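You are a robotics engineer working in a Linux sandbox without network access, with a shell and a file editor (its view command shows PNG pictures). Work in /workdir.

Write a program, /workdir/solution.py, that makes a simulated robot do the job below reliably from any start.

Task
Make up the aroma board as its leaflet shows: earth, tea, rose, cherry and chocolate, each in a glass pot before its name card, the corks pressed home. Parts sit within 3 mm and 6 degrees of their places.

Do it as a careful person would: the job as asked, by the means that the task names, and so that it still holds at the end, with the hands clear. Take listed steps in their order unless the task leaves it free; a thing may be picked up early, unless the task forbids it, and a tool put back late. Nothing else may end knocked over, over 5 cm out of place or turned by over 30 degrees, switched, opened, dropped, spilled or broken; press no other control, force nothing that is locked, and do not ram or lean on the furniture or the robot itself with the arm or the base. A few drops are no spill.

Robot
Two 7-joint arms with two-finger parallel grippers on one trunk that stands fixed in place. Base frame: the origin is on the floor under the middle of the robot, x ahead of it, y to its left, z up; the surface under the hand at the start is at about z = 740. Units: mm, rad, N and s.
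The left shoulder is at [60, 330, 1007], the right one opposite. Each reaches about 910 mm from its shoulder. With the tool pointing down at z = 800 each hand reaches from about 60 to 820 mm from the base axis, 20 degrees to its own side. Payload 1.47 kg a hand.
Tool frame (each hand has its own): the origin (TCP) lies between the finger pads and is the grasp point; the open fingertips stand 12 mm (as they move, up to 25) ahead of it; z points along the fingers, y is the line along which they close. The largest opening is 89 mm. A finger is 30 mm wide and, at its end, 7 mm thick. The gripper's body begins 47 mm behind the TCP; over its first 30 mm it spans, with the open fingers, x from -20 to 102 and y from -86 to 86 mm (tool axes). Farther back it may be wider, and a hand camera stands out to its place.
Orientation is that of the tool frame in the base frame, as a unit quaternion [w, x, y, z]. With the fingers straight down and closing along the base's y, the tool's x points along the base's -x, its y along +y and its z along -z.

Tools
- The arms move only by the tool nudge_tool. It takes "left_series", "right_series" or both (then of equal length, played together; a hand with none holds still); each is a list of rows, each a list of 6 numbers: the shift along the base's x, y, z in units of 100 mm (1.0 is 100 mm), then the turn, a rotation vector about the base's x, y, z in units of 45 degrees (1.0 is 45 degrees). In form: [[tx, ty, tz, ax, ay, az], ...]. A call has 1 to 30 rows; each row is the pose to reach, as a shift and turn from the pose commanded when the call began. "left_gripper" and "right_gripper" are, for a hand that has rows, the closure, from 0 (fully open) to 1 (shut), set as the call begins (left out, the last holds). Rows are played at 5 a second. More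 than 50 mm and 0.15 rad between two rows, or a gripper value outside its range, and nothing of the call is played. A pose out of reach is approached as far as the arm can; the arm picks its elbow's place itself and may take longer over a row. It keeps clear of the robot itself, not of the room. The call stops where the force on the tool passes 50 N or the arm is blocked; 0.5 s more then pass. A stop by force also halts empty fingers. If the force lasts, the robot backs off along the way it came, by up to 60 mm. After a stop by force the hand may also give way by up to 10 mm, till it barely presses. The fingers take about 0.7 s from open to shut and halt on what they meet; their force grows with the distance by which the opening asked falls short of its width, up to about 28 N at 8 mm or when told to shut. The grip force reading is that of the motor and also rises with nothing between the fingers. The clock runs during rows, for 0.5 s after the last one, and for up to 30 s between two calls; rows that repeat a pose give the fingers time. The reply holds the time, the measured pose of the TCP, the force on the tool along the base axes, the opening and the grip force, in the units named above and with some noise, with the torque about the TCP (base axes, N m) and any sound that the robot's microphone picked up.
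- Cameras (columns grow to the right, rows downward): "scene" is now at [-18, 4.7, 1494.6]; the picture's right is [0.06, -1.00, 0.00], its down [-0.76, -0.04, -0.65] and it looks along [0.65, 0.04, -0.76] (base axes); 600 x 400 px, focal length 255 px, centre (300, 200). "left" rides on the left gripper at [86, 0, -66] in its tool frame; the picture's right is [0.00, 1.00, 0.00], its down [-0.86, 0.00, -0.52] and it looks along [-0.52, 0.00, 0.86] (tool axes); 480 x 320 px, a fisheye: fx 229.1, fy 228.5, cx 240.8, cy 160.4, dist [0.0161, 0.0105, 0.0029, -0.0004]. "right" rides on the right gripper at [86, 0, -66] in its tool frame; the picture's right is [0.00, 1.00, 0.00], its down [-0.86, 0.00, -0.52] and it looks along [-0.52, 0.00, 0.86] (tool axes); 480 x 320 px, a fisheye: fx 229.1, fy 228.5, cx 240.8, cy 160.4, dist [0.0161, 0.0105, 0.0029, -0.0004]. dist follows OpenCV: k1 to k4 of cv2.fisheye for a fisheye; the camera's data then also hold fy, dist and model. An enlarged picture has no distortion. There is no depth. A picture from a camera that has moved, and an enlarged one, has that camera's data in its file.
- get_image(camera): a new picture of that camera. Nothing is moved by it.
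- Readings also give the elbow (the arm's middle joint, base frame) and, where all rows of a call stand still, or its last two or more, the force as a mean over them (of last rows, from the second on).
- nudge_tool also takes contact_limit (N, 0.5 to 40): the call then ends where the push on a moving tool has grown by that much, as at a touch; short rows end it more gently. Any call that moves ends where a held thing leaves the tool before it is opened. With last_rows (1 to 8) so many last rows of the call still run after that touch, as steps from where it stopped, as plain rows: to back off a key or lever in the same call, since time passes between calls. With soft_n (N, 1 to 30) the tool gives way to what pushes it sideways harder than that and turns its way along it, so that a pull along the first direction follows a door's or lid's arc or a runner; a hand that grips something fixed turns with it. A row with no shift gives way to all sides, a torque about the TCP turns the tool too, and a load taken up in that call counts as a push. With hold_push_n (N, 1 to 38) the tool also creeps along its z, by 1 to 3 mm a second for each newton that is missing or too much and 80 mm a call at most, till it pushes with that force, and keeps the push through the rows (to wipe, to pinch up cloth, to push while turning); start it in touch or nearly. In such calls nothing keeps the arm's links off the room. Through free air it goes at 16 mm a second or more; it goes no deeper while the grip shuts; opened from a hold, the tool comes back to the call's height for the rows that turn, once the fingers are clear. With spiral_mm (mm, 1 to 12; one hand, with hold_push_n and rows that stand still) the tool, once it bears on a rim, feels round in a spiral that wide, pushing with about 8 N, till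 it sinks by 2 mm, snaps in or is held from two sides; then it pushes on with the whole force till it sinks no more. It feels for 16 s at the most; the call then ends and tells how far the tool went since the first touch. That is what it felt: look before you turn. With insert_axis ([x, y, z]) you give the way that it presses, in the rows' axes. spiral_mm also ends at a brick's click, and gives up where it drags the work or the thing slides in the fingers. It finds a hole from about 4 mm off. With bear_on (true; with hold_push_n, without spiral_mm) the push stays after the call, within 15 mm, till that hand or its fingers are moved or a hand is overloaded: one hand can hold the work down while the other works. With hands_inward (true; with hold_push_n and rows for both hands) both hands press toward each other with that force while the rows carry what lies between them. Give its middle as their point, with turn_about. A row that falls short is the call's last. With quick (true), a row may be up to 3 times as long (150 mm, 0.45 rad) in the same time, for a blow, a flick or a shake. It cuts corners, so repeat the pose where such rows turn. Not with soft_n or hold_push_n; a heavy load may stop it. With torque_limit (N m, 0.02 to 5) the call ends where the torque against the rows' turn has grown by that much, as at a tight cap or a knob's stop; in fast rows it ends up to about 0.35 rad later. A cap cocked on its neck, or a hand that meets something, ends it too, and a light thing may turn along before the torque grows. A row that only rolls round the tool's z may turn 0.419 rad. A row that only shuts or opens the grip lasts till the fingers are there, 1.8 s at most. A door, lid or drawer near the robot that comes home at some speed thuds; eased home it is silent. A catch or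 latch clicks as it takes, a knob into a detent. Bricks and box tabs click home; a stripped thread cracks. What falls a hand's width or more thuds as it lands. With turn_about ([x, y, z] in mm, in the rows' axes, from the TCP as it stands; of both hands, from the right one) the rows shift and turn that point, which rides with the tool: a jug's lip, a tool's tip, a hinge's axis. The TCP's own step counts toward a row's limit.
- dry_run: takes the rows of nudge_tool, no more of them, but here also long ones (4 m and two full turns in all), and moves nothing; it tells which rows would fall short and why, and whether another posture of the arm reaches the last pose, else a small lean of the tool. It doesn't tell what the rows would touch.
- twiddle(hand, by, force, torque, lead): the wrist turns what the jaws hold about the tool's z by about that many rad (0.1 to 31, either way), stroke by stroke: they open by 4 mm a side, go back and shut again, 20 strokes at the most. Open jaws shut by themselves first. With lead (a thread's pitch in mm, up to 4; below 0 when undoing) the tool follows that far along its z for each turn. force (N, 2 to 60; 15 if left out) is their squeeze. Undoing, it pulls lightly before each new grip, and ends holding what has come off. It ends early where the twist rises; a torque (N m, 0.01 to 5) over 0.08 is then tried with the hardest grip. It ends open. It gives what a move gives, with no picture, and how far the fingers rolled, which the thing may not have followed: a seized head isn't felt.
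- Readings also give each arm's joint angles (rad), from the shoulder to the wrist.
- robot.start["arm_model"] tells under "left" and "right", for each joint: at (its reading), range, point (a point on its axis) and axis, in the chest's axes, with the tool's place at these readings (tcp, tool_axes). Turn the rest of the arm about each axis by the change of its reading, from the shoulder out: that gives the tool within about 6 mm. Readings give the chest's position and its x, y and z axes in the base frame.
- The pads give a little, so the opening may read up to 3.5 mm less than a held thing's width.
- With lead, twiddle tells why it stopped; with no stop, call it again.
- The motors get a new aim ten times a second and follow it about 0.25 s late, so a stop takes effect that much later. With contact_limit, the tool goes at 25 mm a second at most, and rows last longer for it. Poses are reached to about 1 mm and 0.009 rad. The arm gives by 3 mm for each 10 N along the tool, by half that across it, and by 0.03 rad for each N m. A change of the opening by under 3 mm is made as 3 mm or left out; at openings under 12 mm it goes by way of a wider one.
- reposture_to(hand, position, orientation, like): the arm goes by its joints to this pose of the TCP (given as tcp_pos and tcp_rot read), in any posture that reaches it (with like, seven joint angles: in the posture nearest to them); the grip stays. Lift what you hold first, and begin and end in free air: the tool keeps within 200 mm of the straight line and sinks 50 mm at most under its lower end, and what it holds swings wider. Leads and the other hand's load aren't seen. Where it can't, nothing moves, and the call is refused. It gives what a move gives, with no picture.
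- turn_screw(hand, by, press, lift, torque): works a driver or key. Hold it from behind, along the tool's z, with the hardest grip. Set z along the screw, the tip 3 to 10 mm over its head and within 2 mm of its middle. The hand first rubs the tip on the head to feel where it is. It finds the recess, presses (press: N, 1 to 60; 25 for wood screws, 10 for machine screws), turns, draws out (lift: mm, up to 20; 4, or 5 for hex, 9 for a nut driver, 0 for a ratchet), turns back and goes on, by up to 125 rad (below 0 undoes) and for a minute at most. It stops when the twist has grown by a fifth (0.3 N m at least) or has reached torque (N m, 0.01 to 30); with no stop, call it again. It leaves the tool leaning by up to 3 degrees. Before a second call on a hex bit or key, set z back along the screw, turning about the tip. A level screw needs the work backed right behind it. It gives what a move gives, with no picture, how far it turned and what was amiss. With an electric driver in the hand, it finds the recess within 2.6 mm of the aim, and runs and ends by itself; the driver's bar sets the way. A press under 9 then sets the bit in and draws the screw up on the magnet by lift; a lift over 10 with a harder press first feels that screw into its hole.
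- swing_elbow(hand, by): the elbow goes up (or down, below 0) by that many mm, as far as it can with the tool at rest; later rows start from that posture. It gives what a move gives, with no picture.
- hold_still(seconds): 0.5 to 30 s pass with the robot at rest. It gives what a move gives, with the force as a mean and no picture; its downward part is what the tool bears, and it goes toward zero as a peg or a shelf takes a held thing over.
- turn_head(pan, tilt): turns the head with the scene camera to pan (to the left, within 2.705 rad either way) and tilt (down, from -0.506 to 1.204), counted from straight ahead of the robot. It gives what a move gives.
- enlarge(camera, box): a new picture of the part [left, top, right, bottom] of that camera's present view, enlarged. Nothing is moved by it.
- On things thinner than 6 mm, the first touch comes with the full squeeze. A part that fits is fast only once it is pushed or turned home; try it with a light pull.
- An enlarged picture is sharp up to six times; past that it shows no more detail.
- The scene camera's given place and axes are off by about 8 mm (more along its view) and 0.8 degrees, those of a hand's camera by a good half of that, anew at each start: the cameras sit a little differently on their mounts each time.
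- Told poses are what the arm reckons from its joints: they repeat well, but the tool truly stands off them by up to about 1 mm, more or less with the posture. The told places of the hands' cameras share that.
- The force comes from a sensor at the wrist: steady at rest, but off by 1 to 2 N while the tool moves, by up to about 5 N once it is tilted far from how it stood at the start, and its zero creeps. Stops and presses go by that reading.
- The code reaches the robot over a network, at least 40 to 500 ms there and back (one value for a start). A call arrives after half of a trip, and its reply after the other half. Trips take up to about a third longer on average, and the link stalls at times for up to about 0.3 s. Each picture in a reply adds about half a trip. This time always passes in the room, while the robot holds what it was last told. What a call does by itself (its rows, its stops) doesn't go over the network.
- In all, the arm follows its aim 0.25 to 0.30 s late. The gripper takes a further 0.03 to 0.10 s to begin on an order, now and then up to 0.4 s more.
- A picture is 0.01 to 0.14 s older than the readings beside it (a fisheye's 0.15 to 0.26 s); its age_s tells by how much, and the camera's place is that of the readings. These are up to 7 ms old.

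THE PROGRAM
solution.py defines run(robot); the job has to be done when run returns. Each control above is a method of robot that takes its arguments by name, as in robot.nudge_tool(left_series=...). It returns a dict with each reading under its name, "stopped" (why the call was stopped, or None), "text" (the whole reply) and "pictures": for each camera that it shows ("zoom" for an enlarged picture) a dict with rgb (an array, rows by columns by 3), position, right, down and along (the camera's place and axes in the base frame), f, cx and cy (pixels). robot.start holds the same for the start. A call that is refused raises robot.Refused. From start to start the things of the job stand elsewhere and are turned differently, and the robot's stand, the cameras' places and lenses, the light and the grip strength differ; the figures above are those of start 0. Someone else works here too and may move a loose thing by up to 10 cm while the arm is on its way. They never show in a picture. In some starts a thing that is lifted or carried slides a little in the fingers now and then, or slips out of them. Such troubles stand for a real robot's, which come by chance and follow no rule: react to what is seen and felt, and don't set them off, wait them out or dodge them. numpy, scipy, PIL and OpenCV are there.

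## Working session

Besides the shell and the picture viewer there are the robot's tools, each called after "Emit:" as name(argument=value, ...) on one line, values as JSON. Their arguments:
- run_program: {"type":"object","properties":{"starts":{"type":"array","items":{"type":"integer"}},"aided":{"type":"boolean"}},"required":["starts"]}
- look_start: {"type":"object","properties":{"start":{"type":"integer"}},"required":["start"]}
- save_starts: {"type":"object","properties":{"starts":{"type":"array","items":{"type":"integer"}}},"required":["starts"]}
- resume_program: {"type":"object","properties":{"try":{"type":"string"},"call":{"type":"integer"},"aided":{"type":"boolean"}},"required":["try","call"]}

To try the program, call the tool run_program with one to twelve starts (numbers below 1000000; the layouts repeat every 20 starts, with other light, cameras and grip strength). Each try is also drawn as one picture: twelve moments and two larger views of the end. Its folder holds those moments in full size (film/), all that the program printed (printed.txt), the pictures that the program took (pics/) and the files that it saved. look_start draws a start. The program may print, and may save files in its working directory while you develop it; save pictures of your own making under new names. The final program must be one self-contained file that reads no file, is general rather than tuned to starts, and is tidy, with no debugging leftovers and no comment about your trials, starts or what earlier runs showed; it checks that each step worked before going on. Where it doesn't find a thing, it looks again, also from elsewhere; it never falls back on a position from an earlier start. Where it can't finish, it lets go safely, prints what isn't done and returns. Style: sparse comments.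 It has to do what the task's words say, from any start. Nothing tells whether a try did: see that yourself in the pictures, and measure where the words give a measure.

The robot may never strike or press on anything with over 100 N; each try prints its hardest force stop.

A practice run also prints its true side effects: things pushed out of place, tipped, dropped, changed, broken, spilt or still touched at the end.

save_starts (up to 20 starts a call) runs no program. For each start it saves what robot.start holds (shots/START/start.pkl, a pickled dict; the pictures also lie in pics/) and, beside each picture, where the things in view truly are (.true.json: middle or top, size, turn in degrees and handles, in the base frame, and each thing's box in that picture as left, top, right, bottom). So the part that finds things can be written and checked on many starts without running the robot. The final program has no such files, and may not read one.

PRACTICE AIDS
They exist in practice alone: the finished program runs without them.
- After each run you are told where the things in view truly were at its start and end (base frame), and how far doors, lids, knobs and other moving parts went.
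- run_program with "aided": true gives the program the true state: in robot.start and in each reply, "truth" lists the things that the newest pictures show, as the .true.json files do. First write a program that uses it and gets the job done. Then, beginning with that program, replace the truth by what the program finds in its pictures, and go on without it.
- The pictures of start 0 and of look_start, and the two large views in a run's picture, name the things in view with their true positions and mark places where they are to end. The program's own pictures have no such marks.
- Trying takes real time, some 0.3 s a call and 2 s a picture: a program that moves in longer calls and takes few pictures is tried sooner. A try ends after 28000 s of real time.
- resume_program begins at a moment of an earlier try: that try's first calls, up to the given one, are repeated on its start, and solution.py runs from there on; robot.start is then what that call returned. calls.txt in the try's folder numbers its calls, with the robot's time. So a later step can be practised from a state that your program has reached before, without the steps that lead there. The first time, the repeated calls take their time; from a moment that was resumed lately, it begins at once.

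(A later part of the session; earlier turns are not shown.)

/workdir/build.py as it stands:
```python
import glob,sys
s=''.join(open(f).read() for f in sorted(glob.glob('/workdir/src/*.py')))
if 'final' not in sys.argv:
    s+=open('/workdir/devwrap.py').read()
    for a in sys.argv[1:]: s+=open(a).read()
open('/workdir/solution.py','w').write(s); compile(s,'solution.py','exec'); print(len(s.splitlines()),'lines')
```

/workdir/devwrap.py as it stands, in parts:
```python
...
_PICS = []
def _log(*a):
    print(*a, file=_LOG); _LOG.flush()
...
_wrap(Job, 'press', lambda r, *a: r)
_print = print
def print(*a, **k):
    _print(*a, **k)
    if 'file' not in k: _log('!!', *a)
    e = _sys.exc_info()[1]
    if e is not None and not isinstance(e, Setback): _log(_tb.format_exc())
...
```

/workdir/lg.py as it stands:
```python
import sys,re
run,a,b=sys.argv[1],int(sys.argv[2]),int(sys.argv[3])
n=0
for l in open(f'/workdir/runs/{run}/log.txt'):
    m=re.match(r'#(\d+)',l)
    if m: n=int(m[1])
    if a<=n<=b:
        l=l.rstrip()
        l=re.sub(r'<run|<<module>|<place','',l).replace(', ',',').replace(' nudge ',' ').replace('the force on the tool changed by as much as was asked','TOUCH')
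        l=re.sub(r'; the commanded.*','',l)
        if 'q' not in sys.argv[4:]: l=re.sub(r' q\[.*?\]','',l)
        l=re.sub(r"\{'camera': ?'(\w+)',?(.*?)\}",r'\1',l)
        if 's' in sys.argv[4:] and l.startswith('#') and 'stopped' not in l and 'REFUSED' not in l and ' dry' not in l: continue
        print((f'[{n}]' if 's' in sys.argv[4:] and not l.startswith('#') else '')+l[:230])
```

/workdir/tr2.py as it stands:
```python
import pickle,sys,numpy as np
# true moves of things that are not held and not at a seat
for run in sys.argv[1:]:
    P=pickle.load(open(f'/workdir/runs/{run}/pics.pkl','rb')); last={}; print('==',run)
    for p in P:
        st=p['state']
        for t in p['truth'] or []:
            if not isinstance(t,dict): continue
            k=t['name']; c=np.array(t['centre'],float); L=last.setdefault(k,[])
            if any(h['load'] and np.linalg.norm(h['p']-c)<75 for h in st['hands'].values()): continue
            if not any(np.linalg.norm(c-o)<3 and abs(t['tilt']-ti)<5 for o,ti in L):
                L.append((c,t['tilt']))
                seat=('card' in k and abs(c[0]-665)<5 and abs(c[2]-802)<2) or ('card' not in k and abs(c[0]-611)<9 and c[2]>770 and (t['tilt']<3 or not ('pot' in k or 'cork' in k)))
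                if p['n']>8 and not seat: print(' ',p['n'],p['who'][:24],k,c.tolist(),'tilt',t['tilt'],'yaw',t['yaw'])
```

Emit:
run_program(starts=[17,11,4,14], aided=true)

```text
start 17: the program ran to its end; ended at 1099 s after 694 calls; force stops 0; side effects: none; picture: runs/015_start17/film.png
truly, at the start (base frame, mm): small glass pot middle [435.0, 55.0, 763.0], turned -91.0 degrees; earth clod middle [446.0, 154.0, 752.0], turned -149.0 degrees; earth name card middle [756.0, 0.0, 790.0], turned -90.0 degrees; small glass pot middle [727.0, 244.0, 776.0], turned -4.0 degrees; pressed tea ball middle [459.0, -8.0, 750.0], turned -33.0 degrees; tea name card middle [756.0, -160.0, 790.0], turned -90.0 degrees; small glass pot middle [592.0, 266.0, 776.0], turned -36.0 degrees; dried rose bud middle [439.0, -210.0, 753.0], turned 93.0 degrees; rose name card middle [756.0, 160.0, 790.0], turned -90.0 degrees; small glass pot middle [510.0, 349.0, 776.0], turned -89.0 degrees; cherry middle [481.0, -186.0, 761.0], turned -86.0 degrees; cherry name card middle [756.0, -80.0, 790.0], turned -90.0 degrees; small glass pot middle [752.0, 342.0, 776.0], turned 145.0 degrees; chocolate praline middle [541.0, -39.0, 759.0], turned 18.0 degrees; chocolate name card middle [756.0, 80.0, 790.0], turned -90.0 degrees; wide cork stopper middle [455.0, -67.0, 752.0], turned -103.0 degrees
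truly, at the end (base frame, mm): small glass pot middle [610.0, -143.0, 788.0], turned 94.0 degrees; earth clod middle [617.0, 142.0, 779.0], turned -124.0 degrees; earth name card middle [666.0, 144.0, 802.0], turned -90.0 degrees; small glass pot middle [610.0, 1.0, 788.0], turned -4.0 degrees; pressed tea ball middle [608.0, 76.0, 777.0], turned -60.0 degrees; tea name card middle [665.0, 72.0, 802.0], turned -90.0 degrees; small glass pot middle [611.0, 144.0, 788.0], turned -51.0 degrees; dried rose bud middle [611.0, 3.0, 780.0], turned 76.0 degrees; rose name card middle [665.0, 0.0, 802.0], turned -90.0 degrees; small glass pot middle [611.0, -72.0, 788.0], turned -105.0 degrees; cherry middle [613.0, -68.0, 778.0], turned 148.0 degrees; cherry name card middle [665.0, -71.0, 802.0], turned -90.0 degrees; small glass pot middle [611.0, 73.0, 788.0], turned 130.0 degrees; chocolate praline middle [612.0, -143.0, 776.0], turned 29.0 degrees; chocolate name card middle [665.0, -144.0, 802.0], turned -90.0 degrees; wide cork stopper middle [611.0, 144.0, 816.0], turned -118.0 degrees
tea pot: the pot has moved
The aroma board is made up.
calls 694 t 1098.5 cpu 103

start 11: the program ran to its end; ended at 1107 s after 663 calls; force stops 0; side effects: none; picture: runs/015_start11/film.png
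truly, at the start (base frame, mm): small glass pot middle [454.0, 256.0, 770.0], turned -156.0 degrees; earth clod middle [538.0, -190.0, 761.0], turned 132.0 degrees; earth name card middle [756.0, 0.0, 790.0], turned -90.0 degrees; small glass pot middle [487.0, 357.0, 776.0], turned 66.0 degrees; pressed tea ball middle [574.0, 277.0, 760.0], turned -122.0 degrees; tea name card middle [756.0, -160.0, 790.0], turned -90.0 degrees; small glass pot middle [574.0, 356.0, 776.0], turned 96.0 degrees; dried rose bud middle [461.0, -230.0, 753.0], turned 94.0 degrees; rose name card middle [756.0, 160.0, 790.0], turned -90.0 degrees; small glass pot middle [661.0, 384.0, 776.0], turned -180.0 degrees; cherry middle [460.0, 52.0, 751.0], turned -18.0 degrees; cherry name card middle [756.0, -80.0, 790.0], turned -90.0 degrees; small glass pot middle [746.0, 298.0, 776.0], turned -154.0 degrees; chocolate praline middle [458.0, 155.0, 749.0], turned -37.0 degrees; chocolate name card middle [756.0, 80.0, 790.0], turned -90.0 degrees; wide cork stopper middle [485.0, -295.0, 762.0], turned 127.0 degrees
truly, at the end (base frame, mm): small glass pot middle [611.0, -143.0, 788.0], turned 161.0 degrees; earth clod middle [613.0, 145.0, 778.0], turned 124.0 degrees; earth name card middle [665.0, 144.0, 802.0], turned -90.0 degrees; small glass pot middle [611.0, 1.0, 788.0], turned 48.0 degrees; pressed tea ball middle [609.0, 69.0, 777.0], turned -132.0 degrees; tea name card middle [667.0, 73.0, 802.0], turned -90.0 degrees; small glass pot middle [611.0, 73.0, 788.0], turned 82.0 degrees; dried rose bud middle [611.0, -2.0, 780.0], turned 80.0 degrees; rose name card middle [666.0, 1.0, 802.0], turned -90.0 degrees; small glass pot middle [611.0, 145.0, 788.0], turned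 166.0 degrees; cherry middle [611.0, -70.0, 778.0], turned -3.0 degrees; cherry name card middle [666.0, -72.0, 802.0], turned -90.0 degrees; small glass pot middle [611.0, -71.0, 788.0], turned -169.0 degrees; chocolate praline middle [608.0, -150.0, 778.0], turned -19.0 degrees; chocolate name card middle [666.0, -144.0, 802.0], turned -90.0 degrees; wide cork stopper middle [611.0, 1.0, 816.0], turned 128.0 degrees
The aroma board is made up.
calls 663 t 1106.4 cpu 92

start 4: the program ran to its end; ended at 971 s after 648 calls; force stops 0; side effects: none; picture: runs/015_start4/film.png
truly, at the start (base frame, mm): small glass pot middle [446.0, 188.0, 766.0], turned -12.0 degrees; earth clod middle [516.0, 66.0, 761.0], turned 19.0 degrees; earth name card middle [756.0, 50.0, 790.0], turned -90.0 degrees; small glass pot middle [642.0, 419.0, 776.0], turned 160.0 degrees; pressed tea ball middle [531.0, 301.0, 760.0], turned -105.0 degrees; tea name card middle [756.0, -110.0, 790.0], turned -90.0 degrees; small glass pot middle [802.0, 359.0, 776.0], turned 155.0 degrees; dried rose bud middle [545.0, -120.0, 763.0], turned -37.0 degrees; rose name card middle [756.0, 210.0, 790.0], turned -90.0 degrees; small glass pot middle [650.0, 280.0, 776.0], turned -21.0 degrees; cherry middle [526.0, 144.0, 761.0], turned -44.0 degrees; cherry name card middle [756.0, -30.0, 790.0], turned -90.0 degrees; small glass pot middle [714.0, 450.0, 772.0], turned -13.0 degrees; chocolate praline middle [460.0, 340.0, 751.0], turned -93.0 degrees; chocolate name card middle [756.0, 130.0, 790.0], turned -90.0 degrees; wide cork stopper middle [472.0, -100.0, 760.0], turned 165.0 degrees
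truly, at the end (base frame, mm): small glass pot middle [611.0, 51.0, 788.0], turned -41.0 degrees; earth clod middle [612.0, 196.0, 778.0], turned 22.0 degrees; earth name card middle [665.0, 195.0, 802.0], turned -90.0 degrees; small glass pot middle [611.0, 194.0, 788.0], turned 162.0 degrees; pressed tea ball middle [607.0, 119.0, 777.0], turned -155.0 degrees; tea name card middle [666.0, 123.0, 802.0], turned -90.0 degrees; small glass pot middle [610.0, -93.0, 788.0], turned 140.0 degrees; dried rose bud middle [612.0, 51.0, 780.0], turned -40.0 degrees; rose name card middle [665.0, 50.0, 802.0], turned -90.0 degrees; small glass pot middle [611.0, 122.0, 788.0], turned -21.0 degrees; cherry middle [603.0, -24.0, 779.0], turned -42.0 degrees; cherry name card middle [664.0, -22.0, 802.0], turned -90.0 degrees; small glass pot middle [611.0, -21.0, 788.0], turned -74.0 degrees; chocolate praline middle [606.0, -93.0, 776.0], turned -121.0 degrees; chocolate name card middle [666.0, -93.0, 802.0], turned -90.0 degrees; wide cork stopper middle [611.0, 122.0, 816.0], turned 154.0 degrees
The aroma board is made up.
calls 648 t 970.7 cpu 99

start 14: the program ran to its end; ended at 986 s after 664 calls; force stops 0; side effects: none; picture: runs/015_start14/film.png
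truly, at the start (base frame, mm): small glass pot middle [496.0, 274.0, 776.0], turned 27.0 degrees; earth clod middle [446.0, 79.0, 752.0], turned -57.0 degrees; earth name card middle [756.0, 0.0, 790.0], turned -90.0 degrees; small glass pot middle [693.0, 334.0, 776.0], turned -89.0 degrees; pressed tea ball middle [463.0, 145.0, 750.0], turned -171.0 degrees; tea name card middle [756.0, -160.0, 790.0], turned -90.0 degrees; small glass pot middle [629.0, 255.0, 776.0], turned -90.0 degrees; dried rose bud middle [508.0, -103.0, 763.0], turned -51.0 degrees; rose name card middle [756.0, 160.0, 790.0], turned -90.0 degrees; small glass pot middle [759.0, 348.0, 776.0], turned 93.0 degrees; cherry middle [485.0, -40.0, 761.0], turned -3.0 degrees; cherry name card middle [756.0, -80.0, 790.0], turned -90.0 degrees; small glass pot middle [608.0, 399.0, 772.0], turned 126.0 degrees; chocolate praline middle [450.0, -109.0, 749.0], turned -171.0 degrees; chocolate name card middle [756.0, 80.0, 790.0], turned -90.0 degrees; wide cork stopper middle [468.0, -256.0, 758.0], turned 10.0 degrees
truly, at the end (base frame, mm): small glass pot middle [611.0, -72.0, 788.0], turned -2.0 degrees; earth clod middle [612.0, 141.0, 779.0], turned -40.0 degrees; earth name card middle [666.0, 144.0, 802.0], turned -90.0 degrees; small glass pot middle [611.0, 143.0, 788.0], turned -103.0 degrees; pressed tea ball middle [611.0, 67.0, 777.0], turned -155.0 degrees; tea name card middle [664.0, 73.0, 802.0], turned -90.0 degrees; small glass pot middle [611.0, 72.0, 788.0], turned -105.0 degrees; dried rose bud middle [611.0, 0.0, 780.0], turned -67.0 degrees; rose name card middle [666.0, 0.0, 802.0], turned -90.0 degrees; small glass pot middle [610.0, 0.0, 788.0], turned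 78.0 degrees; cherry middle [616.0, -78.0, 778.0], turned -57.0 degrees; cherry name card middle [666.0, -71.0, 802.0], turned -90.0 degrees; small glass pot middle [611.0, -144.0, 788.0], turned 34.0 degrees; chocolate praline middle [605.0, -139.0, 779.0], turned -137.0 degrees; chocolate name card middle [666.0, -144.0, 802.0], turned -90.0 degrees; wide cork stopper middle [611.0, 143.0, 816.0], turned 7.0 degrees
The aroma board is made up.
calls 664 t 985.5 cpu 92
```

View /workdir/runs/015_start17/film.png

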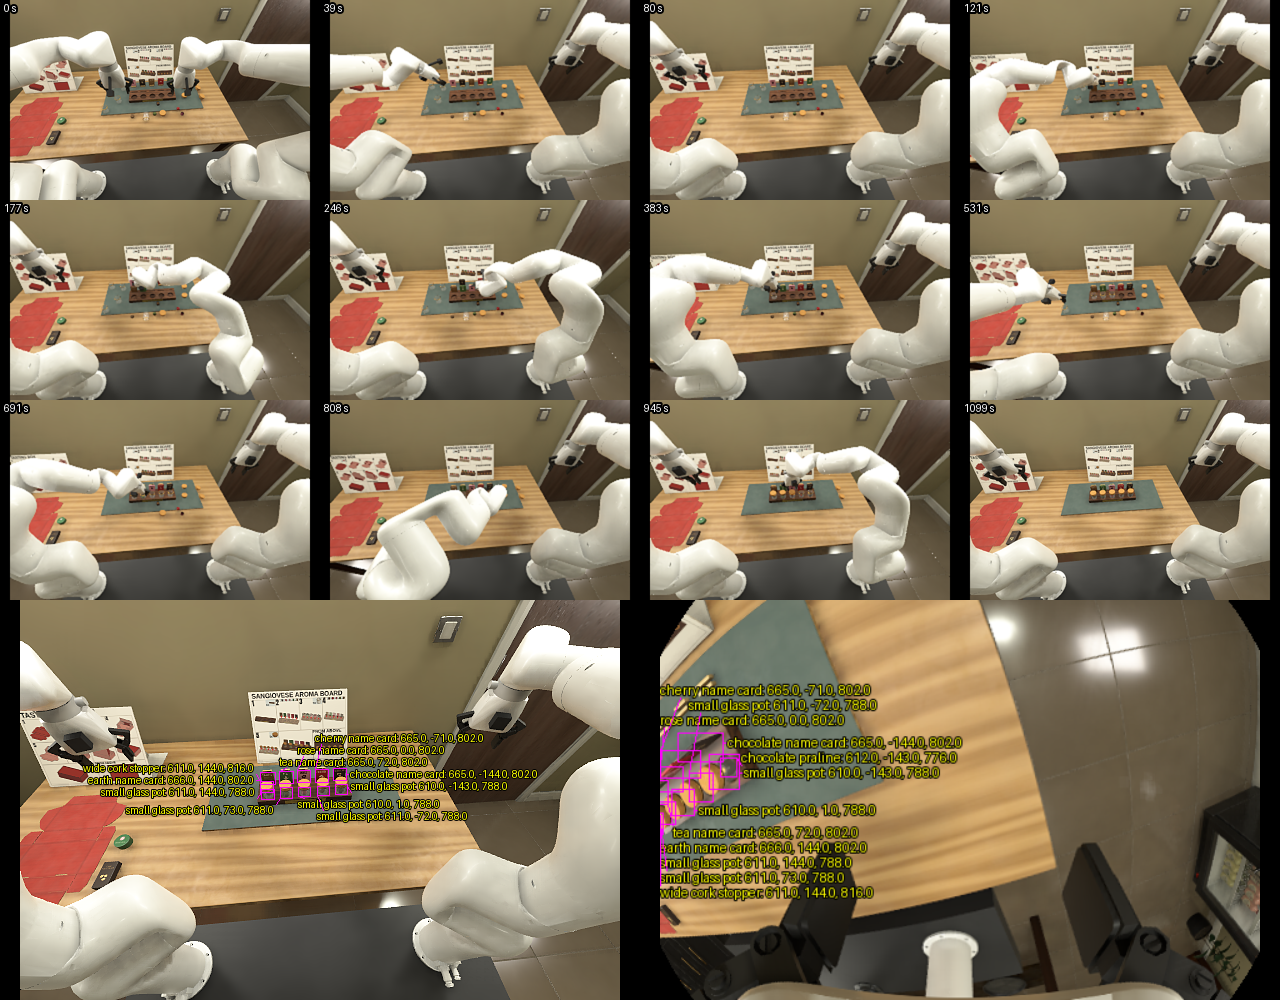

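```bash
cd /workdir; python lg.py 015_start17 200 420 s | grep -v "^ *\(card\|aroma\|cork\)" | cut -c1-190 | head -90; for r in 17 11 4 14; do grep -c "press True" runs/015_start$r/log.txt; grep -c "snap" runs/015_start$r/log.txt; grep -c reposture runs/015_start$r/log.txt;  done
```

```text
[200]  * fetch cost0.1 width46.0 head0 aside=False L15 load pot@[-6.6,0.0,24.4] rot[178.5,0.0,23.5] s1.00 q1.09
[205]  * check_load pot@[-6.1,-0.1,24.2] rot[178.5,-0.0,22.6] s1.00 q1.09 TRUE d[1.9,-0.3,-0.2] tilt0 yaw-51.0
[205]  * find_seat [611.6,144.0,787.1] board@[611.3,0.0,777.1] rot[0.0,-0.0,-0.1] s0.87 q0.00
#211 t376.2 l feel<insert<put_in [612.0,143.9,813.6] e[0.7,0.1,6.6] F[0.5,0.5,0.5] w45.1/16.3 stopped in row 12 (left hand): TOUCH
[214]  * seen_seated pot:earth@[612.0,144.2,788.7] rot[-0.1,-0.2,-0.1] s1.00 q0.00 off[0.4,0.2,1.6] TRUE d[2.0,0.2,0.7] tilt0 yaw-51.0
[214]  * choose ==== pot 1 pot@[729.0,243.9,775.8] rot[0.0,0.0,0.0] s1.00 q1.01 left cost0.3 aside=False
[218]  * spot pot@[728.2,244.3,773.7] rot[0.0,0.0,0.0] s1.00 q1.09 TRUE d[1.2,0.3,-2.3] tilt0 yaw-4.0
[221]!! tea pot: the pot has moved
[222]  * choose ==== pot 1 pot@[753.7,343.4,773.9] rot[0.0,0.0,0.0] s1.00 q1.08 left cost0.3 aside=False
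[225]  * spot pot@[753.0,342.2,773.7] rot[0.0,0.0,0.0] s1.00 q1.09 TRUE d[1.0,0.2,-2.3] tilt0 yaw145.0
[228]  * confirm pot@[752.6,342.5,775.7] rot[0.0,0.0,0.0] s1.00 q1.09 TRUE d[0.6,0.5,-0.3] tilt0 yaw145.0
[232]  * fetch cost0.3 width46.0 head0 aside=False L25 load pot@[-11.0,0.0,23.2] rot[175.7,0.0,39.0] s1.00 q1.09
[237]  * check_load pot@[-10.4,-0.3,22.8] rot[175.5,-0.0,40.0] s0.94 q1.09 TRUE d[0.9,-0.3,0.6] tilt0 yaw130.0
[237]  * find_seat [611.7,72.1,787.3] board@[611.6,0.1,777.3] rot[0.0,-0.0,-0.1] s0.90 q0.00
#244 t429.6 l feel<insert<put_in [611.1,72.1,813.4] e[-0.1,0.2,6.4] F[0.2,0.5,-0.3] w45.1/16.9 stopped in row 11 (left hand): TOUCH
[247]  * seen_seated pot:tea@[612.1,72.0,788.7] rot[-0.3,-0.2,-0.1] s0.98 q0.00 off[0.3,-0.2,1.4] TRUE d[2.1,-0.0,0.7] tilt0 yaw130.0
[247]  * choose ==== pot 2 pot@[769.7,211.2,775.0] rot[0.0,0.0,0.0] s0.95 q1.05 left cost0.5 aside=False
[251]  * spot pot@[770.4,211.9,774.2] rot[0.0,0.0,0.0] s1.00 q1.07 TRUE d[1.4,-0.1,-1.8] tilt0 yaw-4.0
[255]  * confirm pot@[769.8,212.2,775.9] rot[0.0,0.0,0.0] s1.00 q1.07 TRUE d[0.8,0.2,-0.1] tilt0 yaw-4.0
[259]  * fetch cost0.5 width46.0 head-15 aside=False L25 load pot@[-10.1,0.0,22.9] rot[175.7,-0.0,39.0] s1.00 q1.07
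[265]  * check_load pot@[-9.8,-0.5,22.6] rot[175.5,-0.0,40.0] s0.88 q1.07 TRUE d[0.9,-0.3,0.1] tilt0 yaw-4.0
[265]  * find_seat [611.8,0.1,787.0] board@[611.8,0.1,777.0] rot[0.0,-0.0,-0.1] s0.88 q0.00
#271 t473.5 l feel<insert<put_in [610.7,-0.7,826.5] e[0.0,-0.6,20.1] F[-0.5,1.3,-0.6] w45.1/16.8 stopped in row 6 (left hand): TOUCH
[277]  * check_load pot@[-10.0,-0.5,22.3] rot[175.5,-0.0,39.8] s0.94 q1.07 TRUE d[1.4,0.1,0.1] tilt1 yaw-4.0
[277]  * find_seat [611.4,0.3,787.1] board@[611.4,0.3,777.1] rot[0.0,-0.0,-0.0] s0.90 q0.00
#283 t488.6 l feel<insert<put_in [610.8,0.1,826.4] e[0.3,0.3,19.8] F[-0.4,1.0,-0.8] w45.1/16.6 stopped in row 6 (left hand): TOUCH
[289]  * check_load pot@[-9.7,-0.4,22.7] rot[175.7,-0.0,39.1] s0.90 q1.07 TRUE d[1.6,-0.5,0.4] tilt0 yaw-4.0
[289]  * find_seat [611.6,0.1,786.9] board@[611.6,0.1,776.9] rot[0.0,-0.0,-0.1] s0.92 q0.00
#295 t503.9 l feel<insert<put_in [611.4,-0.6,826.4] e[-0.6,-0.6,20.1] F[0.0,0.7,-1.1] w45.1/16.9 stopped in row 6 (left hand): TOUCH
[301]  * check_load pot@[-9.5,-0.2,22.6] rot[-175.6,-0.0,-39.3] s0.90 q1.07 TRUE d[1.8,-0.5,0.7] tilt0 yaw-4.0
[301]  * find_seat [611.6,-0.0,787.0] board@[611.6,-0.0,777.0] rot[0.0,-0.0,-0.1] s0.91 q0.00
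#307 t519.4 l feel<insert<put_in [609.8,0.7,822.7] e[0.6,0.4,16.4] F[0.8,0.6,-1.3] w45.1/16.6 stopped in row 8 (left hand): TOUCH
#308 t522.1 l feel<insert<put_in [609.7,0.5,812.8] e[0.5,0.2,9.4] F[1.1,0.6,0.4] w45.1/16.8 stopped in row 9 (left hand): TOUCH
[311]  * seen_seated pot:rose@[610.8,0.5,788.6] rot[-0.2,-0.1,-0.1] s0.96 q0.00 off[-0.8,0.5,1.6] TRUE d[1.8,-0.5,0.6] tilt0 yaw-4.0
[311]  * choose ==== pot 3 pot@[510.8,349.4,776.0] rot[0.0,0.0,0.0] s0.96 q0.92 left cost1.1 aside=False
[314]  * spot pot@[511.2,349.4,773.6] rot[0.0,0.0,0.0] s1.00 q1.08 TRUE d[1.2,0.4,-2.4] tilt0 yaw-89.0
[317]  * confirm pot@[510.7,349.4,775.6] rot[0.0,0.0,0.0] s1.00 q1.08 TRUE d[0.7,0.4,-0.4] tilt0 yaw-89.0
[321]  * fetch cost1.1 width46.0 head0 aside=False L15 load pot@[-6.8,0.0,23.9] rot[178.5,0.0,23.5] s1.00 q1.08
[326]  * check_load pot@[-5.6,-0.6,23.5] rot[-178.5,-0.0,-23.2] s0.98 q1.08 TRUE d[1.5,0.2,0.7] tilt0 yaw-105.0
[326]  * find_seat [612.1,-71.9,787.3] board@[612.1,0.1,777.3] rot[0.0,-0.0,0.0] s0.86 q0.00
#332 t562.5 l feel<insert<put_in [612.0,-72.8,812.4] e[0.6,-0.5,5.9] F[0.2,0.5,0.1] w46.1/16.7 stopped in row 12 (left hand): TOUCH
[335]  * seen_seated pot:cherry@[612.5,-73.1,789.0] rot[-0.3,-0.4,0.0] s0.98 q0.00 off[0.3,-1.3,1.7] TRUE d[1.5,-0.1,1.0] tilt0 yaw-105.0
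[335]  * choose ==== pot 4 pot@[432.5,55.5,762.8] rot[-126.4,1.9,126.4] s0.79 q0.90 right cost6.0 aside=False
[340]  * spot pot@[433.9,55.7,762.8] rot[-127.8,1.5,125.4] s0.87 q0.74 TRUE d[-1.1,0.7,-0.2] tilt90 yaw-91.0
[343]  * confirm pot@[433.9,55.1,762.6] rot[-127.4,1.6,125.7] s0.87 q0.74 TRUE d[-1.1,0.1,-0.4] tilt90 yaw-91.0
[347]  * fetch cost6.1 width46.0 head179 aside=False L75 load pot@[-11.4,0.0,17.4] rot[142.8,0.0,109.6] s0.87 q0.74
[352]  * check_load pot@[-11.4,-1.1,18.0] rot[143.4,-0.0,108.7] s1.00 q0.74 TRUE d[-0.0,1.5,1.0] tilt1 yaw94.0
[352]  * find_seat [608.6,-142.7,787.8] board@[608.8,1.3,777.8] rot[0.0,-0.0,-0.1] s0.87 q0.00
#358 t612.6 r feel<insert<put_in [595.6,-147.7,804.6] e[0.4,-0.2,6.0] F[0.0,0.3,0.9] w45.1/16.8 stopped in row 12 (right hand): TOUCH
[361]  * seen_seated pot:chocolate@[608.5,-143.0,788.3] rot[-0.6,0.4,-0.1] s1.00 q0.00 off[-0.2,-0.3,0.5] TRUE d[-0.5,1.0,0.3] tilt0 yaw94.0
[366]  * survey
[366]      aroma:rose@[437.0,-208.5,751.8] rot[0.0,0.0,0.0] s0.94 q0.85 k1.07
[366]      aroma:cherry@[479.8,-184.7,761.7] rot[0.0,0.0,0.0] s1.00 q0.84 k0.96
[366]      aroma:tea@[460.9,-6.6,751.5] rot[0.0,0.0,0.0] s1.00 q0.84 k1.10
[366]      aroma:earth@[446.2,155.4,751.3] rot[0.0,0.0,0.0] s1.00 q0.82 k1.08
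[366]      aroma:chocolate@[533.0,-37.2,761.7] rot[0.0,0.0,0.0] s0.97 q0.61 k1.00
[366]      cork@[601.8,-258.1,762.2] rot[0.0,0.0,0.0] s0.91 q0.98
[366]      cork@[705.5,-280.3,761.1] rot[0.0,0.0,0.0] s0.96 q0.95
[366]      cork@[453.3,-65.7,752.1] rot[0.0,0.0,0.0] s0.96 q0.92
[366]      cork@[584.6,-399.2,755.7] rot[15.6,15.5,-89.3] s0.95 q0.78
[366]      cork@[683.6,-396.6,755.6] rot[17.1,17.1,-88.8] s0.92 q0.76
[366]  * choose ==== aroma 0 aroma:earth@[446.2,155.4,751.3] rot[0.0,0.0,0.0] s1.00 q0.82 k1.08 left cost0.8 aside=False
[369]  * spot aroma:earth@[447.7,154.0,751.9] rot[0.0,0.0,0.0] s1.00 q0.91 k1.08 TRUE d[1.7,-0.0,-0.1] tilt136 yaw-149.0
[372]  * confirm aroma:earth@[447.9,153.7,751.8] rot[0.0,0.0,0.0] s1.00 q0.91 k1.09 TRUE d[1.9,-0.3,-0.2] tilt136 yaw-149.0
[377]  * fetch cost0.6 width26.8 head-15 aside=False L0 load aroma:earth@[0.4,0.0,18.7] rot[180.0,0.0,0.0] s1.00 q0.91 k1.09
[381]  * check_load aroma:earth@[0.4,0.0,18.7] rot[180.0,0.0,0.0] s1.00 q0.91 k1.09 TRUE d[2.2,-0.5,-0.1] tilt136 yaw-148.0
[381]  * find_seat [611.7,144.3,777.8] board@[608.8,1.3,777.8] rot[0.0,-0.0,-0.1] s0.87 q0.00
[390]  * seen_seated aroma:earth@[618.0,141.0,777.9] rot[0.0,-0.0,-0.1] s1.00 q0.00 k1.06 off[9.0,-4.3,0.1] TRUE d[2.0,-0.0,-1.1] tilt102 yaw-124.0
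[390]  * choose ==== aroma 1 aroma:tea@[460.9,-6.6,751.5] rot[0.0,0.0,0.0] s1.00 q0.84 k1.10 left cost5.6 aside=False
[393]  * spot aroma:tea@[460.3,-8.2,751.9] rot[0.0,0.0,0.0] s1.00 q0.94 k1.09 TRUE d[1.3,-0.2,1.9] tilt0 yaw-33.0
[396]  * confirm aroma:tea@[461.7,-7.8,751.7] rot[0.0,0.0,0.0] s1.00 q0.94 k1.09 TRUE d[2.7,0.2,1.7] tilt0 yaw-33.0
[401]  * fetch cost5.3 width27.0 head0 aside=False L20 load aroma:tea@[-6.1,0.0,20.6] rot[177.3,0.0,31.3] s1.00 q0.94 k1.09
[405]  * check_load aroma:tea@[-6.1,0.0,20.6] rot[177.3,0.0,31.3] s1.00 q0.94 k1.09 TRUE d[2.4,-0.8,1.3] tilt0 yaw-48.0
[405]  * find_seat [611.8,72.2,777.8] board@[608.8,1.3,777.8] rot[0.0,-0.0,-0.1] s0.87 q0.00
[414]  * seen_seated aroma:tea@[609.0,75.7,777.9] rot[0.0,-0.0,-0.1] s1.00 q0.00 k1.08 off[0.1,2.4,0.1] TRUE d[1.0,-0.3,0.9] tilt0 yaw-60.0
[414]  * choose ==== aroma 2 aroma:rose@[437.0,-208.5,751.8] rot[0.0,0.0,0.0] s0.94 q0.85 k1.07 right cost1.4 aside=False
[419]  * spot aroma:rose@[437.9,-208.0,751.8] rot[0.0,0.0,0.0] s1.00 q0.93 k0.99 TRUE d[-1.1,2.0,-1.2] tilt0 yaw93.0
5
5
20
5
5
20
5
5
20
5
5
21
```

```bash
cd /workdir; rm -rf src_v6; cp -r src src_v6; sed -i "s/^_DROP = .*/_DROP = dict(kinds=('card',), only=('card',), share=.8, seed=1)/" dropper.py; python build.py dropper.py
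```

```text
1949 lines
```

Emit:
run_program(starts=[0,7,9,13], aided=true)

```text
start 0: the program ran to its end; ended at 3016 s after 913 calls; force stops 0; side effects: none; picture: runs/016_start0/film.png
truly, at the start (base frame, mm): small glass pot middle [493.0, 110.0, 776.0], turned -105.0 degrees; earth clod middle [510.0, 14.0, 761.0], turned -58.0 degrees; earth name card middle [756.0, 50.0, 790.0], turned -90.0 degrees; small glass pot middle [596.0, 336.0, 776.0], turned 120.0 degrees; pressed tea ball middle [494.0, 326.0, 760.0], turned 100.0 degrees; tea name card middle [756.0, -110.0, 790.0], turned -90.0 degrees; small glass pot middle [679.0, 406.0, 776.0], turned -26.0 degrees; dried rose bud middle [517.0, -129.0, 763.0], turned 127.0 degrees; rose name card middle [756.0, 210.0, 790.0], turned -90.0 degrees; small glass pot middle [796.0, 312.0, 776.0], turned 30.0 degrees; cherry middle [416.0, 235.0, 751.0], turned -69.0 degrees; cherry name card middle [756.0, -30.0, 790.0], turned -90.0 degrees; small glass pot middle [509.0, 407.0, 776.0], turned -73.0 degrees; chocolate praline middle [464.0, -32.0, 749.0], turned -158.0 degrees; chocolate name card middle [756.0, 130.0, 790.0], turned -90.0 degrees; wide cork stopper middle [542.0, -364.0, 752.0], turned 158.0 degrees
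truly, at the end (base frame, mm): small glass pot middle [493.0, 110.0, 776.0], turned -105.0 degrees; earth clod middle [510.0, 14.0, 761.0], turned -58.0 degrees; earth name card middle [665.0, 194.0, 802.0], turned -90.0 degrees; small glass pot middle [596.0, 336.0, 776.0], turned 120.0 degrees; pressed tea ball middle [494.0, 326.0, 760.0], turned 100.0 degrees; tea name card middle [691.0, -27.0, 790.0], turned -90.0 degrees; small glass pot middle [679.0, 406.0, 776.0], turned -26.0 degrees; dried rose bud middle [517.0, -129.0, 763.0], turned 127.0 degrees; rose name card middle [665.0, 50.0, 802.0], turned -90.0 degrees; small glass pot middle [796.0, 312.0, 776.0], turned 30.0 degrees; cherry middle [416.0, 235.0, 751.0], turned -69.0 degrees; cherry name card middle [743.0, -26.0, 764.0], turned -90.0 degrees; small glass pot middle [509.0, 407.0, 776.0], turned -73.0 degrees; chocolate praline middle [467.0, -32.0, 749.0], turned -158.0 degrees; chocolate name card middle [415.0, -39.0, 742.0], turned -87.0 degrees; wide cork stopper middle [542.0, -364.0, 752.0], turned 158.0 degrees
earth card: the card has slipped out
earth card: the left hand can't take the card there
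tea card: the card has slipped out
tea card: none is within reach
cherry card: the card has slipped out
cherry card: none is within reach
chocolate card: the left hand can't take the card there
chocolate card: the right hand can't take the card there
chocolate card: the right hand can't take the card there
chocolate card: the right hand can't take the card there
chocolate card: the left hand can't take the card there
chocolate card: none is within reach
tea card: none is within reach
cherry card: none is within reach
chocolate card: the right hand can't take the card there
chocolate card: the right hand can't take the card there
chocolate card: the right hand can't take the card there
chocolate card: the right hand can't take the card there
chocolate card: the right hand can't take the card there
chocolate card: the left hand can't take the card there
chocolate card: the right hand can't take the card there
chocolate card: the right hand can't take the card there
The aroma board is made up.
calls 913 t 2924.2 cpu 1750

start 7: the program ran to its end; ended at 705 s after 323 calls; force stops 0; side effects: none; picture: runs/016_start7/film.png
truly, at the start (base frame, mm): small glass pot middle [486.0, 365.0, 776.0], turned 11.0 degrees; earth clod middle [435.0, -78.0, 751.0], turned 21.0 degrees; earth name card middle [756.0, 100.0, 790.0], turned -90.0 degrees; small glass pot middle [779.0, 354.0, 776.0], turned 164.0 degrees; pressed tea ball middle [494.0, 281.0, 760.0], turned 113.0 degrees; tea name card middle [756.0, -60.0, 790.0], turned -90.0 degrees; small glass pot middle [678.0, 414.0, 776.0], turned 83.0 degrees; dried rose bud middle [486.0, 217.0, 763.0], turned 147.0 degrees; rose name card middle [756.0, 260.0, 790.0], turned -90.0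 degrees; small glass pot middle [654.0, 504.0, 771.0], turned -10.0 degrees; cherry middle [544.0, 13.0, 761.0], turned -161.0 degrees; cherry name card middle [756.0, 20.0, 790.0], turned -90.0 degrees; small glass pot middle [754.0, 429.0, 776.0], turned -42.0 degrees; chocolate praline middle [430.0, 242.0, 749.0], turned -85.0 degrees; chocolate name card middle [756.0, 180.0, 790.0], turned -90.0 degrees; wide cork stopper middle [440.0, -14.0, 752.0], turned 16.0 degrees
truly, at the end (base frame, mm): small glass pot middle [486.0, 365.0, 776.0], turned 11.0 degrees; earth clod middle [435.0, -78.0, 751.0], turned 21.0 degrees; earth name card middle [665.0, 243.0, 802.0], turned -90.0 degrees; small glass pot middle [779.0, 354.0, 776.0], turned 164.0 degrees; pressed tea ball middle [494.0, 281.0, 760.0], turned 113.0 degrees; tea name card middle [665.0, 171.0, 802.0], turned -90.0 degrees; small glass pot middle [678.0, 414.0, 776.0], turned 83.0 degrees; dried rose bud middle [486.0, 217.0, 763.0], turned 147.0 degrees; rose name card middle [665.0, 100.0, 802.0], turned -90.0 degrees; small glass pot middle [654.0, 504.0, 771.0], turned -10.0 degrees; cherry middle [544.0, 13.0, 761.0], turned -161.0 degrees; cherry name card middle [665.0, 27.0, 802.0], turned -90.0 degrees; small glass pot middle [754.0, 429.0, 776.0], turned -42.0 degrees; chocolate praline middle [430.0, 242.0, 749.0], turned -85.0 degrees; chocolate name card middle [665.0, -44.0, 802.0], turned -90.0 degrees; wide cork stopper middle [440.0, -14.0, 752.0], turned 16.0 degrees
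tea card: the card has slipped out
rose card: the card has slipped out
cherry card: the card has slipped out
chocolate card: the card has slipped out
The aroma board is made up.
calls 323 t 674.1 cpu 255

start 9: the program ran to its end; ended at 893 s after 344 calls; force stops 0; side effects: none; picture: runs/016_start9/film.png
truly, at the start (base frame, mm): small glass pot middle [496.0, 0.0, 776.0], turned 23.0 degrees; earth clod middle [533.0, -99.0, 761.0], turned -136.0 degrees; earth name card middle [756.0, -200.0, 790.0], turned -90.0 degrees; small glass pot middle [749.0, 134.0, 776.0], turned 36.0 degrees; pressed tea ball middle [484.0, -113.0, 760.0], turned -100.0 degrees; tea name card middle [756.0, -360.0, 790.0], turned -90.0 degrees; small glass pot middle [667.0, 38.0, 776.0], turned -165.0 degrees; dried rose bud middle [438.0, -115.0, 753.0], turned 55.0 degrees; rose name card middle [756.0, -40.0, 790.0], turned -90.0 degrees; small glass pot middle [510.0, 183.0, 776.0], turned 180.0 degrees; cherry middle [480.0, -453.0, 761.0], turned 97.0 degrees; cherry name card middle [756.0, -280.0, 790.0], turned -90.0 degrees; small glass pot middle [767.0, 47.0, 776.0], turned 128.0 degrees; chocolate praline middle [492.0, -539.0, 759.0], turned -130.0 degrees; chocolate name card middle [756.0, -120.0, 790.0], turned -90.0 degrees; wide cork stopper middle [430.0, -175.0, 752.0], turned -88.0 degrees
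truly, at the end (base frame, mm): small glass pot middle [496.0, 0.0, 776.0], turned 23.0 degrees; earth clod middle [533.0, -99.0, 761.0], turned -136.0 degrees; earth name card middle [665.0, -56.0, 802.0], turned -90.0 degrees; small glass pot middle [749.0, 134.0, 776.0], turned 36.0 degrees; pressed tea ball middle [484.0, -113.0, 760.0], turned -100.0 degrees; tea name card middle [663.0, -128.0, 802.0], turned -90.0 degrees; small glass pot middle [667.0, 38.0, 776.0], turned -165.0 degrees; dried rose bud middle [438.0, -115.0, 753.0], turned 55.0 degrees; rose name card middle [665.0, -200.0, 802.0], turned -90.0 degrees; small glass pot middle [510.0, 183.0, 776.0], turned 180.0 degrees; cherry middle [480.0, -453.0, 761.0], turned 97.0 degrees; cherry name card middle [665.0, -272.0, 802.0], turned -90.0 degrees; small glass pot middle [767.0, 47.0, 776.0], turned 128.0 degrees; chocolate praline middle [492.0, -539.0, 759.0], turned -130.0 degrees; chocolate name card middle [794.0, -136.0, 757.0], turned -90.0 degrees; wide cork stopper middle [430.0, -175.0, 752.0], turned -88.0 degrees
rose card: the card has slipped out
cherry card: the card has slipped out
chocolate card: the card has slipped out
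chocolate card: none is within reach
chocolate card: none is within reach
The aroma board is made up.
calls 344 t 794.3 cpu 455

start 13: the program crashed; ended at 1971 s after 614 calls; force stops 0; side effects: none; picture: runs/016_start13/film.png
truly, at the start (base frame, mm): small glass pot middle [487.0, -100.0, 776.0], turned -20.0 degrees; earth clod middle [463.0, 24.0, 751.0], turned 131.0 degrees; earth name card middle [756.0, -100.0, 790.0], turned -90.0 degrees; small glass pot middle [511.0, 222.0, 776.0], turned 15.0 degrees; pressed tea ball middle [449.0, -33.0, 750.0], turned -128.0 degrees; tea name card middle [756.0, -260.0, 790.0], turned -90.0 degrees; small glass pot middle [682.0, 135.0, 776.0], turned 143.0 degrees; dried rose bud middle [434.0, -224.0, 753.0], turned -93.0 degrees; rose name card middle [756.0, 60.0, 790.0], turned -90.0 degrees; small glass pot middle [553.0, 302.0, 772.0], turned -178.0 degrees; cherry middle [544.0, -57.0, 761.0], turned 68.0 degrees; cherry name card middle [756.0, -180.0, 790.0], turned -90.0 degrees; small glass pot middle [725.0, 220.0, 776.0], turned -94.0 degrees; chocolate praline middle [462.0, -349.0, 749.0], turned 108.0 degrees; chocolate name card middle [756.0, -20.0, 790.0], turned -90.0 degrees; wide cork stopper middle [522.0, -324.0, 762.0], turned -90.0 degrees
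truly, at the end (base frame, mm): small glass pot middle [487.0, -100.0, 776.0], turned -20.0 degrees; earth clod middle [463.0, 24.0, 751.0], turned 131.0 degrees; earth name card middle [663.0, 44.0, 802.0], turned -90.0 degrees; small glass pot middle [511.0, 222.0, 776.0], turned 15.0 degrees; pressed tea ball middle [449.0, -33.0, 750.0], turned -128.0 degrees; tea name card middle [691.0, -179.0, 790.0], turned -90.0 degrees; small glass pot middle [682.0, 135.0, 776.0], turned 143.0 degrees; dried rose bud middle [434.0, -224.0, 753.0], turned -93.0 degrees; rose name card middle [685.0, 4.0, 786.0], turned -95.0 degrees; small glass pot middle [553.0, 302.0, 772.0], turned -178.0 degrees; cherry middle [544.0, -57.0, 761.0], turned 68.0 degrees; cherry name card middle [699.0, -178.0, 790.0], turned -90.0 degrees; small glass pot middle [725.0, 220.0, 776.0], turned -94.0 degrees; chocolate praline middle [462.0, -349.0, 749.0], turned 108.0 degrees; chocolate name card middle [711.0, -88.0, 752.0], turned -2.0 degrees; wide cork stopper middle [522.0, -324.0, 762.0], turned -90.0 degrees
sinstance(e, Setback): _log(_tb.format_exc())
                                                     ~~~~^^^^^^^^^^^^^^^^^^
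  File "solution.py", line 1833, in _log
    print(*a, file=_LOG); _LOG.flush()
    ~~~~~^^^^^^^^^^^^^^^
  File "solution.py", line 1902, in print
    if e is not None and not isinstance(e, Setback): _log(_tb.format_exc())
                                                     ~~~~^^^^^^^^^^^^^^^^^^
  File "solution.py", line 1833, in _log
    print(*a, file=_LOG); _LOG.flush()
    ~~~~~^^^^^^^^^^^^^^^
  File "solution.py", line 1902, in print
    if e is not None and not isinstance(e, Setback): _log(_tb.format_exc())
                                                          ~~~~~~~~~~~~~~^^
    return "".join(format_exception(sys.exception(), limit=limit, chain=chain))
                   ~~~~~~~~~~~~~~~~^^^^^^^^^^^^^^^^^^^^^^^^^^^^^^^^^^^^^^^^^^^
    te = TracebackException(type(value), value, tb, limit=limit, compact=True)
    self.stack = StackSummary._extract_from_extended_frame_gen(
                 ~~~~~~~~~~~~~~~~~~~~~~~~~~~~~~~~~~~~~~~~~~~~~^
        _walk_tb_with_full_positions(exc_traceback),
        ^^^^^^^^^^^^^^^^^^^^^^^^^^^^^^^^^^^^^^^^^^^^
        limit=limit, lookup_lines=lookup_lines,
        ^^^^^^^^^^^^^^^^^^^^^^^^^^^^^^^^^^^^^^^
        capture_locals=capture_locals)
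        ^^^^^^^^^^^^^^^^^^^^^^^^^^^^^^
    f.line
    self._set_lines()
    ~~~~~~~~~~~~~~~^^
    line = linecache.getline(self.filename, lineno).rstrip()
           ~~~~~~~~~~~~~~~~~^^^^^^^^^^^^^^^^^^^^^^^
    lines = getlines(filename, module_globals)
RecursionError: maximum recursion depth exceeded
```

```bash
cd /workdir; sed -i "s/^def _log(\*a):/_print = print\ndef _log(*a):/; s/    print(\*a, file=_LOG)/    _print(*a, file=_LOG)/" devwrap.py; python - <<'E'
s=open('/workdir/devwrap.py').read()
s=s.replace("_print = print\ndef print(","def print(")
open('/workdir/devwrap.py','w').write(s)
E
python tr2.py 016_start0 016_start7 016_start9 016_start13 | grep -v "chocolate praline"; for s in 0 7 9 13; do echo == $s; grep -n "DROP\|^!!" runs/016_start$s/log.txt | cut -c1-130 | head -14; done; grep -n -m3 -B3 -A12 "Traceback" runs/016_start13/log.txt | cut -c1-200 | head -60
```

```text
== 016_start0
  137 look<view_of<scan<look_f tea name card [691.0, -27.0, 790.0] tilt 0 yaw -90.0
  260 look<view_of<scan<look_f cherry name card [743.0, -26.0, 764.0] tilt 73 yaw -90.0
  360 look<view_of<spot<fetch chocolate name card [415.0, -39.0, 742.0] tilt 90 yaw -87.0
== 016_start7
  92 look<view_of<scan<look_f tea name card [739.0, -61.0, 790.0] tilt 0 yaw -90.0
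  146 look<view_of<scan<look_f rose name card [726.0, 258.0, 790.0] tilt 0 yaw -90.0
  263 look<view_of<scan<look_f chocolate name card [752.0, 182.0, 790.0] tilt 7 yaw -90.0
== 016_start9
  119 look<view_of<scan<look_f rose name card [756.0, -37.0, 790.0] tilt 0 yaw -90.0
  165 look<view_of<scan<look_f cherry name card [752.0, -278.0, 790.0] tilt 7 yaw -90.0
  224 look<view_of<scan<look_f chocolate name card [794.0, -136.0, 757.0] tilt 106 yaw -90.0
== 016_start13
  67 look<view_of<scan<look_f earth name card [714.0, -42.0, 790.0] tilt 0 yaw -90.0
  112 look<view_of<scan<look_f tea name card [691.0, -179.0, 790.0] tilt 0 yaw -90.0
  203 look<view_of<scan<look_f rose name card [685.0, 4.0, 786.0] tilt 29 yaw -95.0
  302 look<view_of<scan<look_f cherry name card [697.0, -178.0, 790.0] tilt 2 yaw -90.0
  389 look<view_of<scan<look_f chocolate name card [711.0, -88.0, 752.0] tilt 90 yaw -2.0
== 0
76:  * DROP at card:earth@[756.9, 49.9, 837.8] rot[0.0, 0.1, -0.1] s1.00 q0.76
78:!! earth card: the card has slipped out
135:!! earth card: the left hand can't take the card there
216:  * DROP at card:tea@[691.1, -27.4, 851.5] rot[0.1, 0.2, 0.0] s1.00 q0.85
218:!! tea card: the card has slipped out
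419:!! tea card: none is within reach
468:  * DROP at card:cherry@[704.9, -27.2, 853.2] rot[-0.0, 0.1, 0.1] s1.00 q0.93
470:!! cherry card: the card has slipped out
643:!! cherry card: none is within reach
678:!! chocolate card: the left hand can't take the card there
735:!! chocolate card: the right hand can't take the card there
818:!! chocolate card: the right hand can't take the card there
902:!! chocolate card: the right hand can't take the card there
981:!! chocolate card: the left hand can't take the card there
== 7
103:  * DROP at card:tea@[739.8, -61.0, 852.8] rot[0.0, 0.3, 0.4] s1.00 q0.74
105:!! tea card: the card has slipped out
195:  * DROP at card:rose@[724.4, 258.7, 851.8] rot[0.3, -0.0, -0.1] s1.00 q1.02
197:!! rose card: the card has slipped out
249:  * DROP at card:cherry@[754.2, 18.6, 851.7] rot[-0.3, 0.2, 0.1] s1.00 q0.87
251:!! cherry card: the card has slipped out
349:  * DROP at card:chocolate@[754.3, 178.3, 837.8] rot[-0.1, 0.1, 0.1] s1.00 q0.96
351:!! chocolate card: the card has slipped out
487:!! The aroma board is made up.
== 9
137:  * DROP at card:rose@[755.6, -38.5, 809.6] rot[-0.0, -0.2, -0.3] s1.00 q1.00
139:!! rose card: the card has slipped out
194:  * DROP at card:cherry@[755.3, -279.8, 826.6] rot[-0.2, 0.1, -0.1] s1.00 q0.94
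196:!! cherry card: the card has slipped out
280:  * DROP at card:chocolate@[752.3, -137.2, 861.2] rot[0.1, 0.3, -0.2] s1.00 q0.91
282:!! chocolate card: the card has slipped out
410:!! chocolate card: none is within reach
534:!! chocolate card: none is within reach
597:!! The aroma board is made up.
== 13
75:  * DROP at card:earth@[713.2, -43.6, 852.5] rot[0.0, 0.1, 0.3] s0.98 q0.74
77:!! earth card: the card has slipped out
134:  * DROP at card:tea@[691.0, -177.9, 854.6] rot[0.0, 0.1, 0.4] s0.93 q1.02
136:!! tea card: the card has slipped out
339:!! tea card: none is within reach
357:  * DROP at card:rose@[686.8, -4.3, 852.3] rot[-0.2, 0.1, 0.4] s1.00 q1.00
359:!! rose card: the card has slipped out
563:!! rose card: none is within reach
582:  * DROP at card:cherry@[703.3, -177.4, 853.0] rot[-0.1, 0.1, 0.4] s1.00 q1.02
584:!! cherry card: the card has slipped out
772:!! cherry card: none is within reach
789:  * DROP at card:chocolate@[751.3, -38.0, 855.2] rot[-0.3, 0.2, 0.0] s1.00 q1.04
791:!! chocolate card: the card has slipped out
953:!! chocolate card: none is within reach
1385-  * choose ==== card 3 none
1386-#613 t1970.8 r nudge _play<rise<travel<view_of [442.0, -460.1, 980.2] e[0.0, 0.0, 0.2] F[-1.7, 1.1, 1.2] w88.8/0.1 q[-2.2, 1.2, 2.0, 2.4, -0.9, 1.1, -0.2]  
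1387-#614 reposture_to REFUSED it found no way there; nothing moved reposture<travel<view_of<scan
1388:Traceback (most recent call last):
1389-  File "solution.py", line 1843, in call
1390-    try: r = getattr(s._r, name)(**k)
1391-             ~~~~~~~~~~~~~~~~~~~^^^^^
1394-           ~~~~~~~~~~~~^^
1397-Refused: it found no way there; nothing moved
1398-
1399:Traceback (most recent call last):
1400-  File "solution.py", line 1843, in call
1401-    try: r = getattr(s._r, name)(**k)
1402-             ~~~~~~~~~~~~~~~~~~~^^^^^
1405-           ~~~~~~~~~~~~^^
1408-Refused: it found no way there; nothing moved
1409-
1410:Traceback (most recent call last):
1411-  File "solution.py", line 1843, in call
1412-    try: r = getattr(s._r, name)(**k)
1413-             ~~~~~~~~~~~~~~~~~~~^^^^^
1416-           ~~~~~~~~~~~~^^
1419-Refused: it found no way there; nothing moved
1420-
1421-Traceback (most recent call last):
1422-  File "solution.py", line 1843, in call
```

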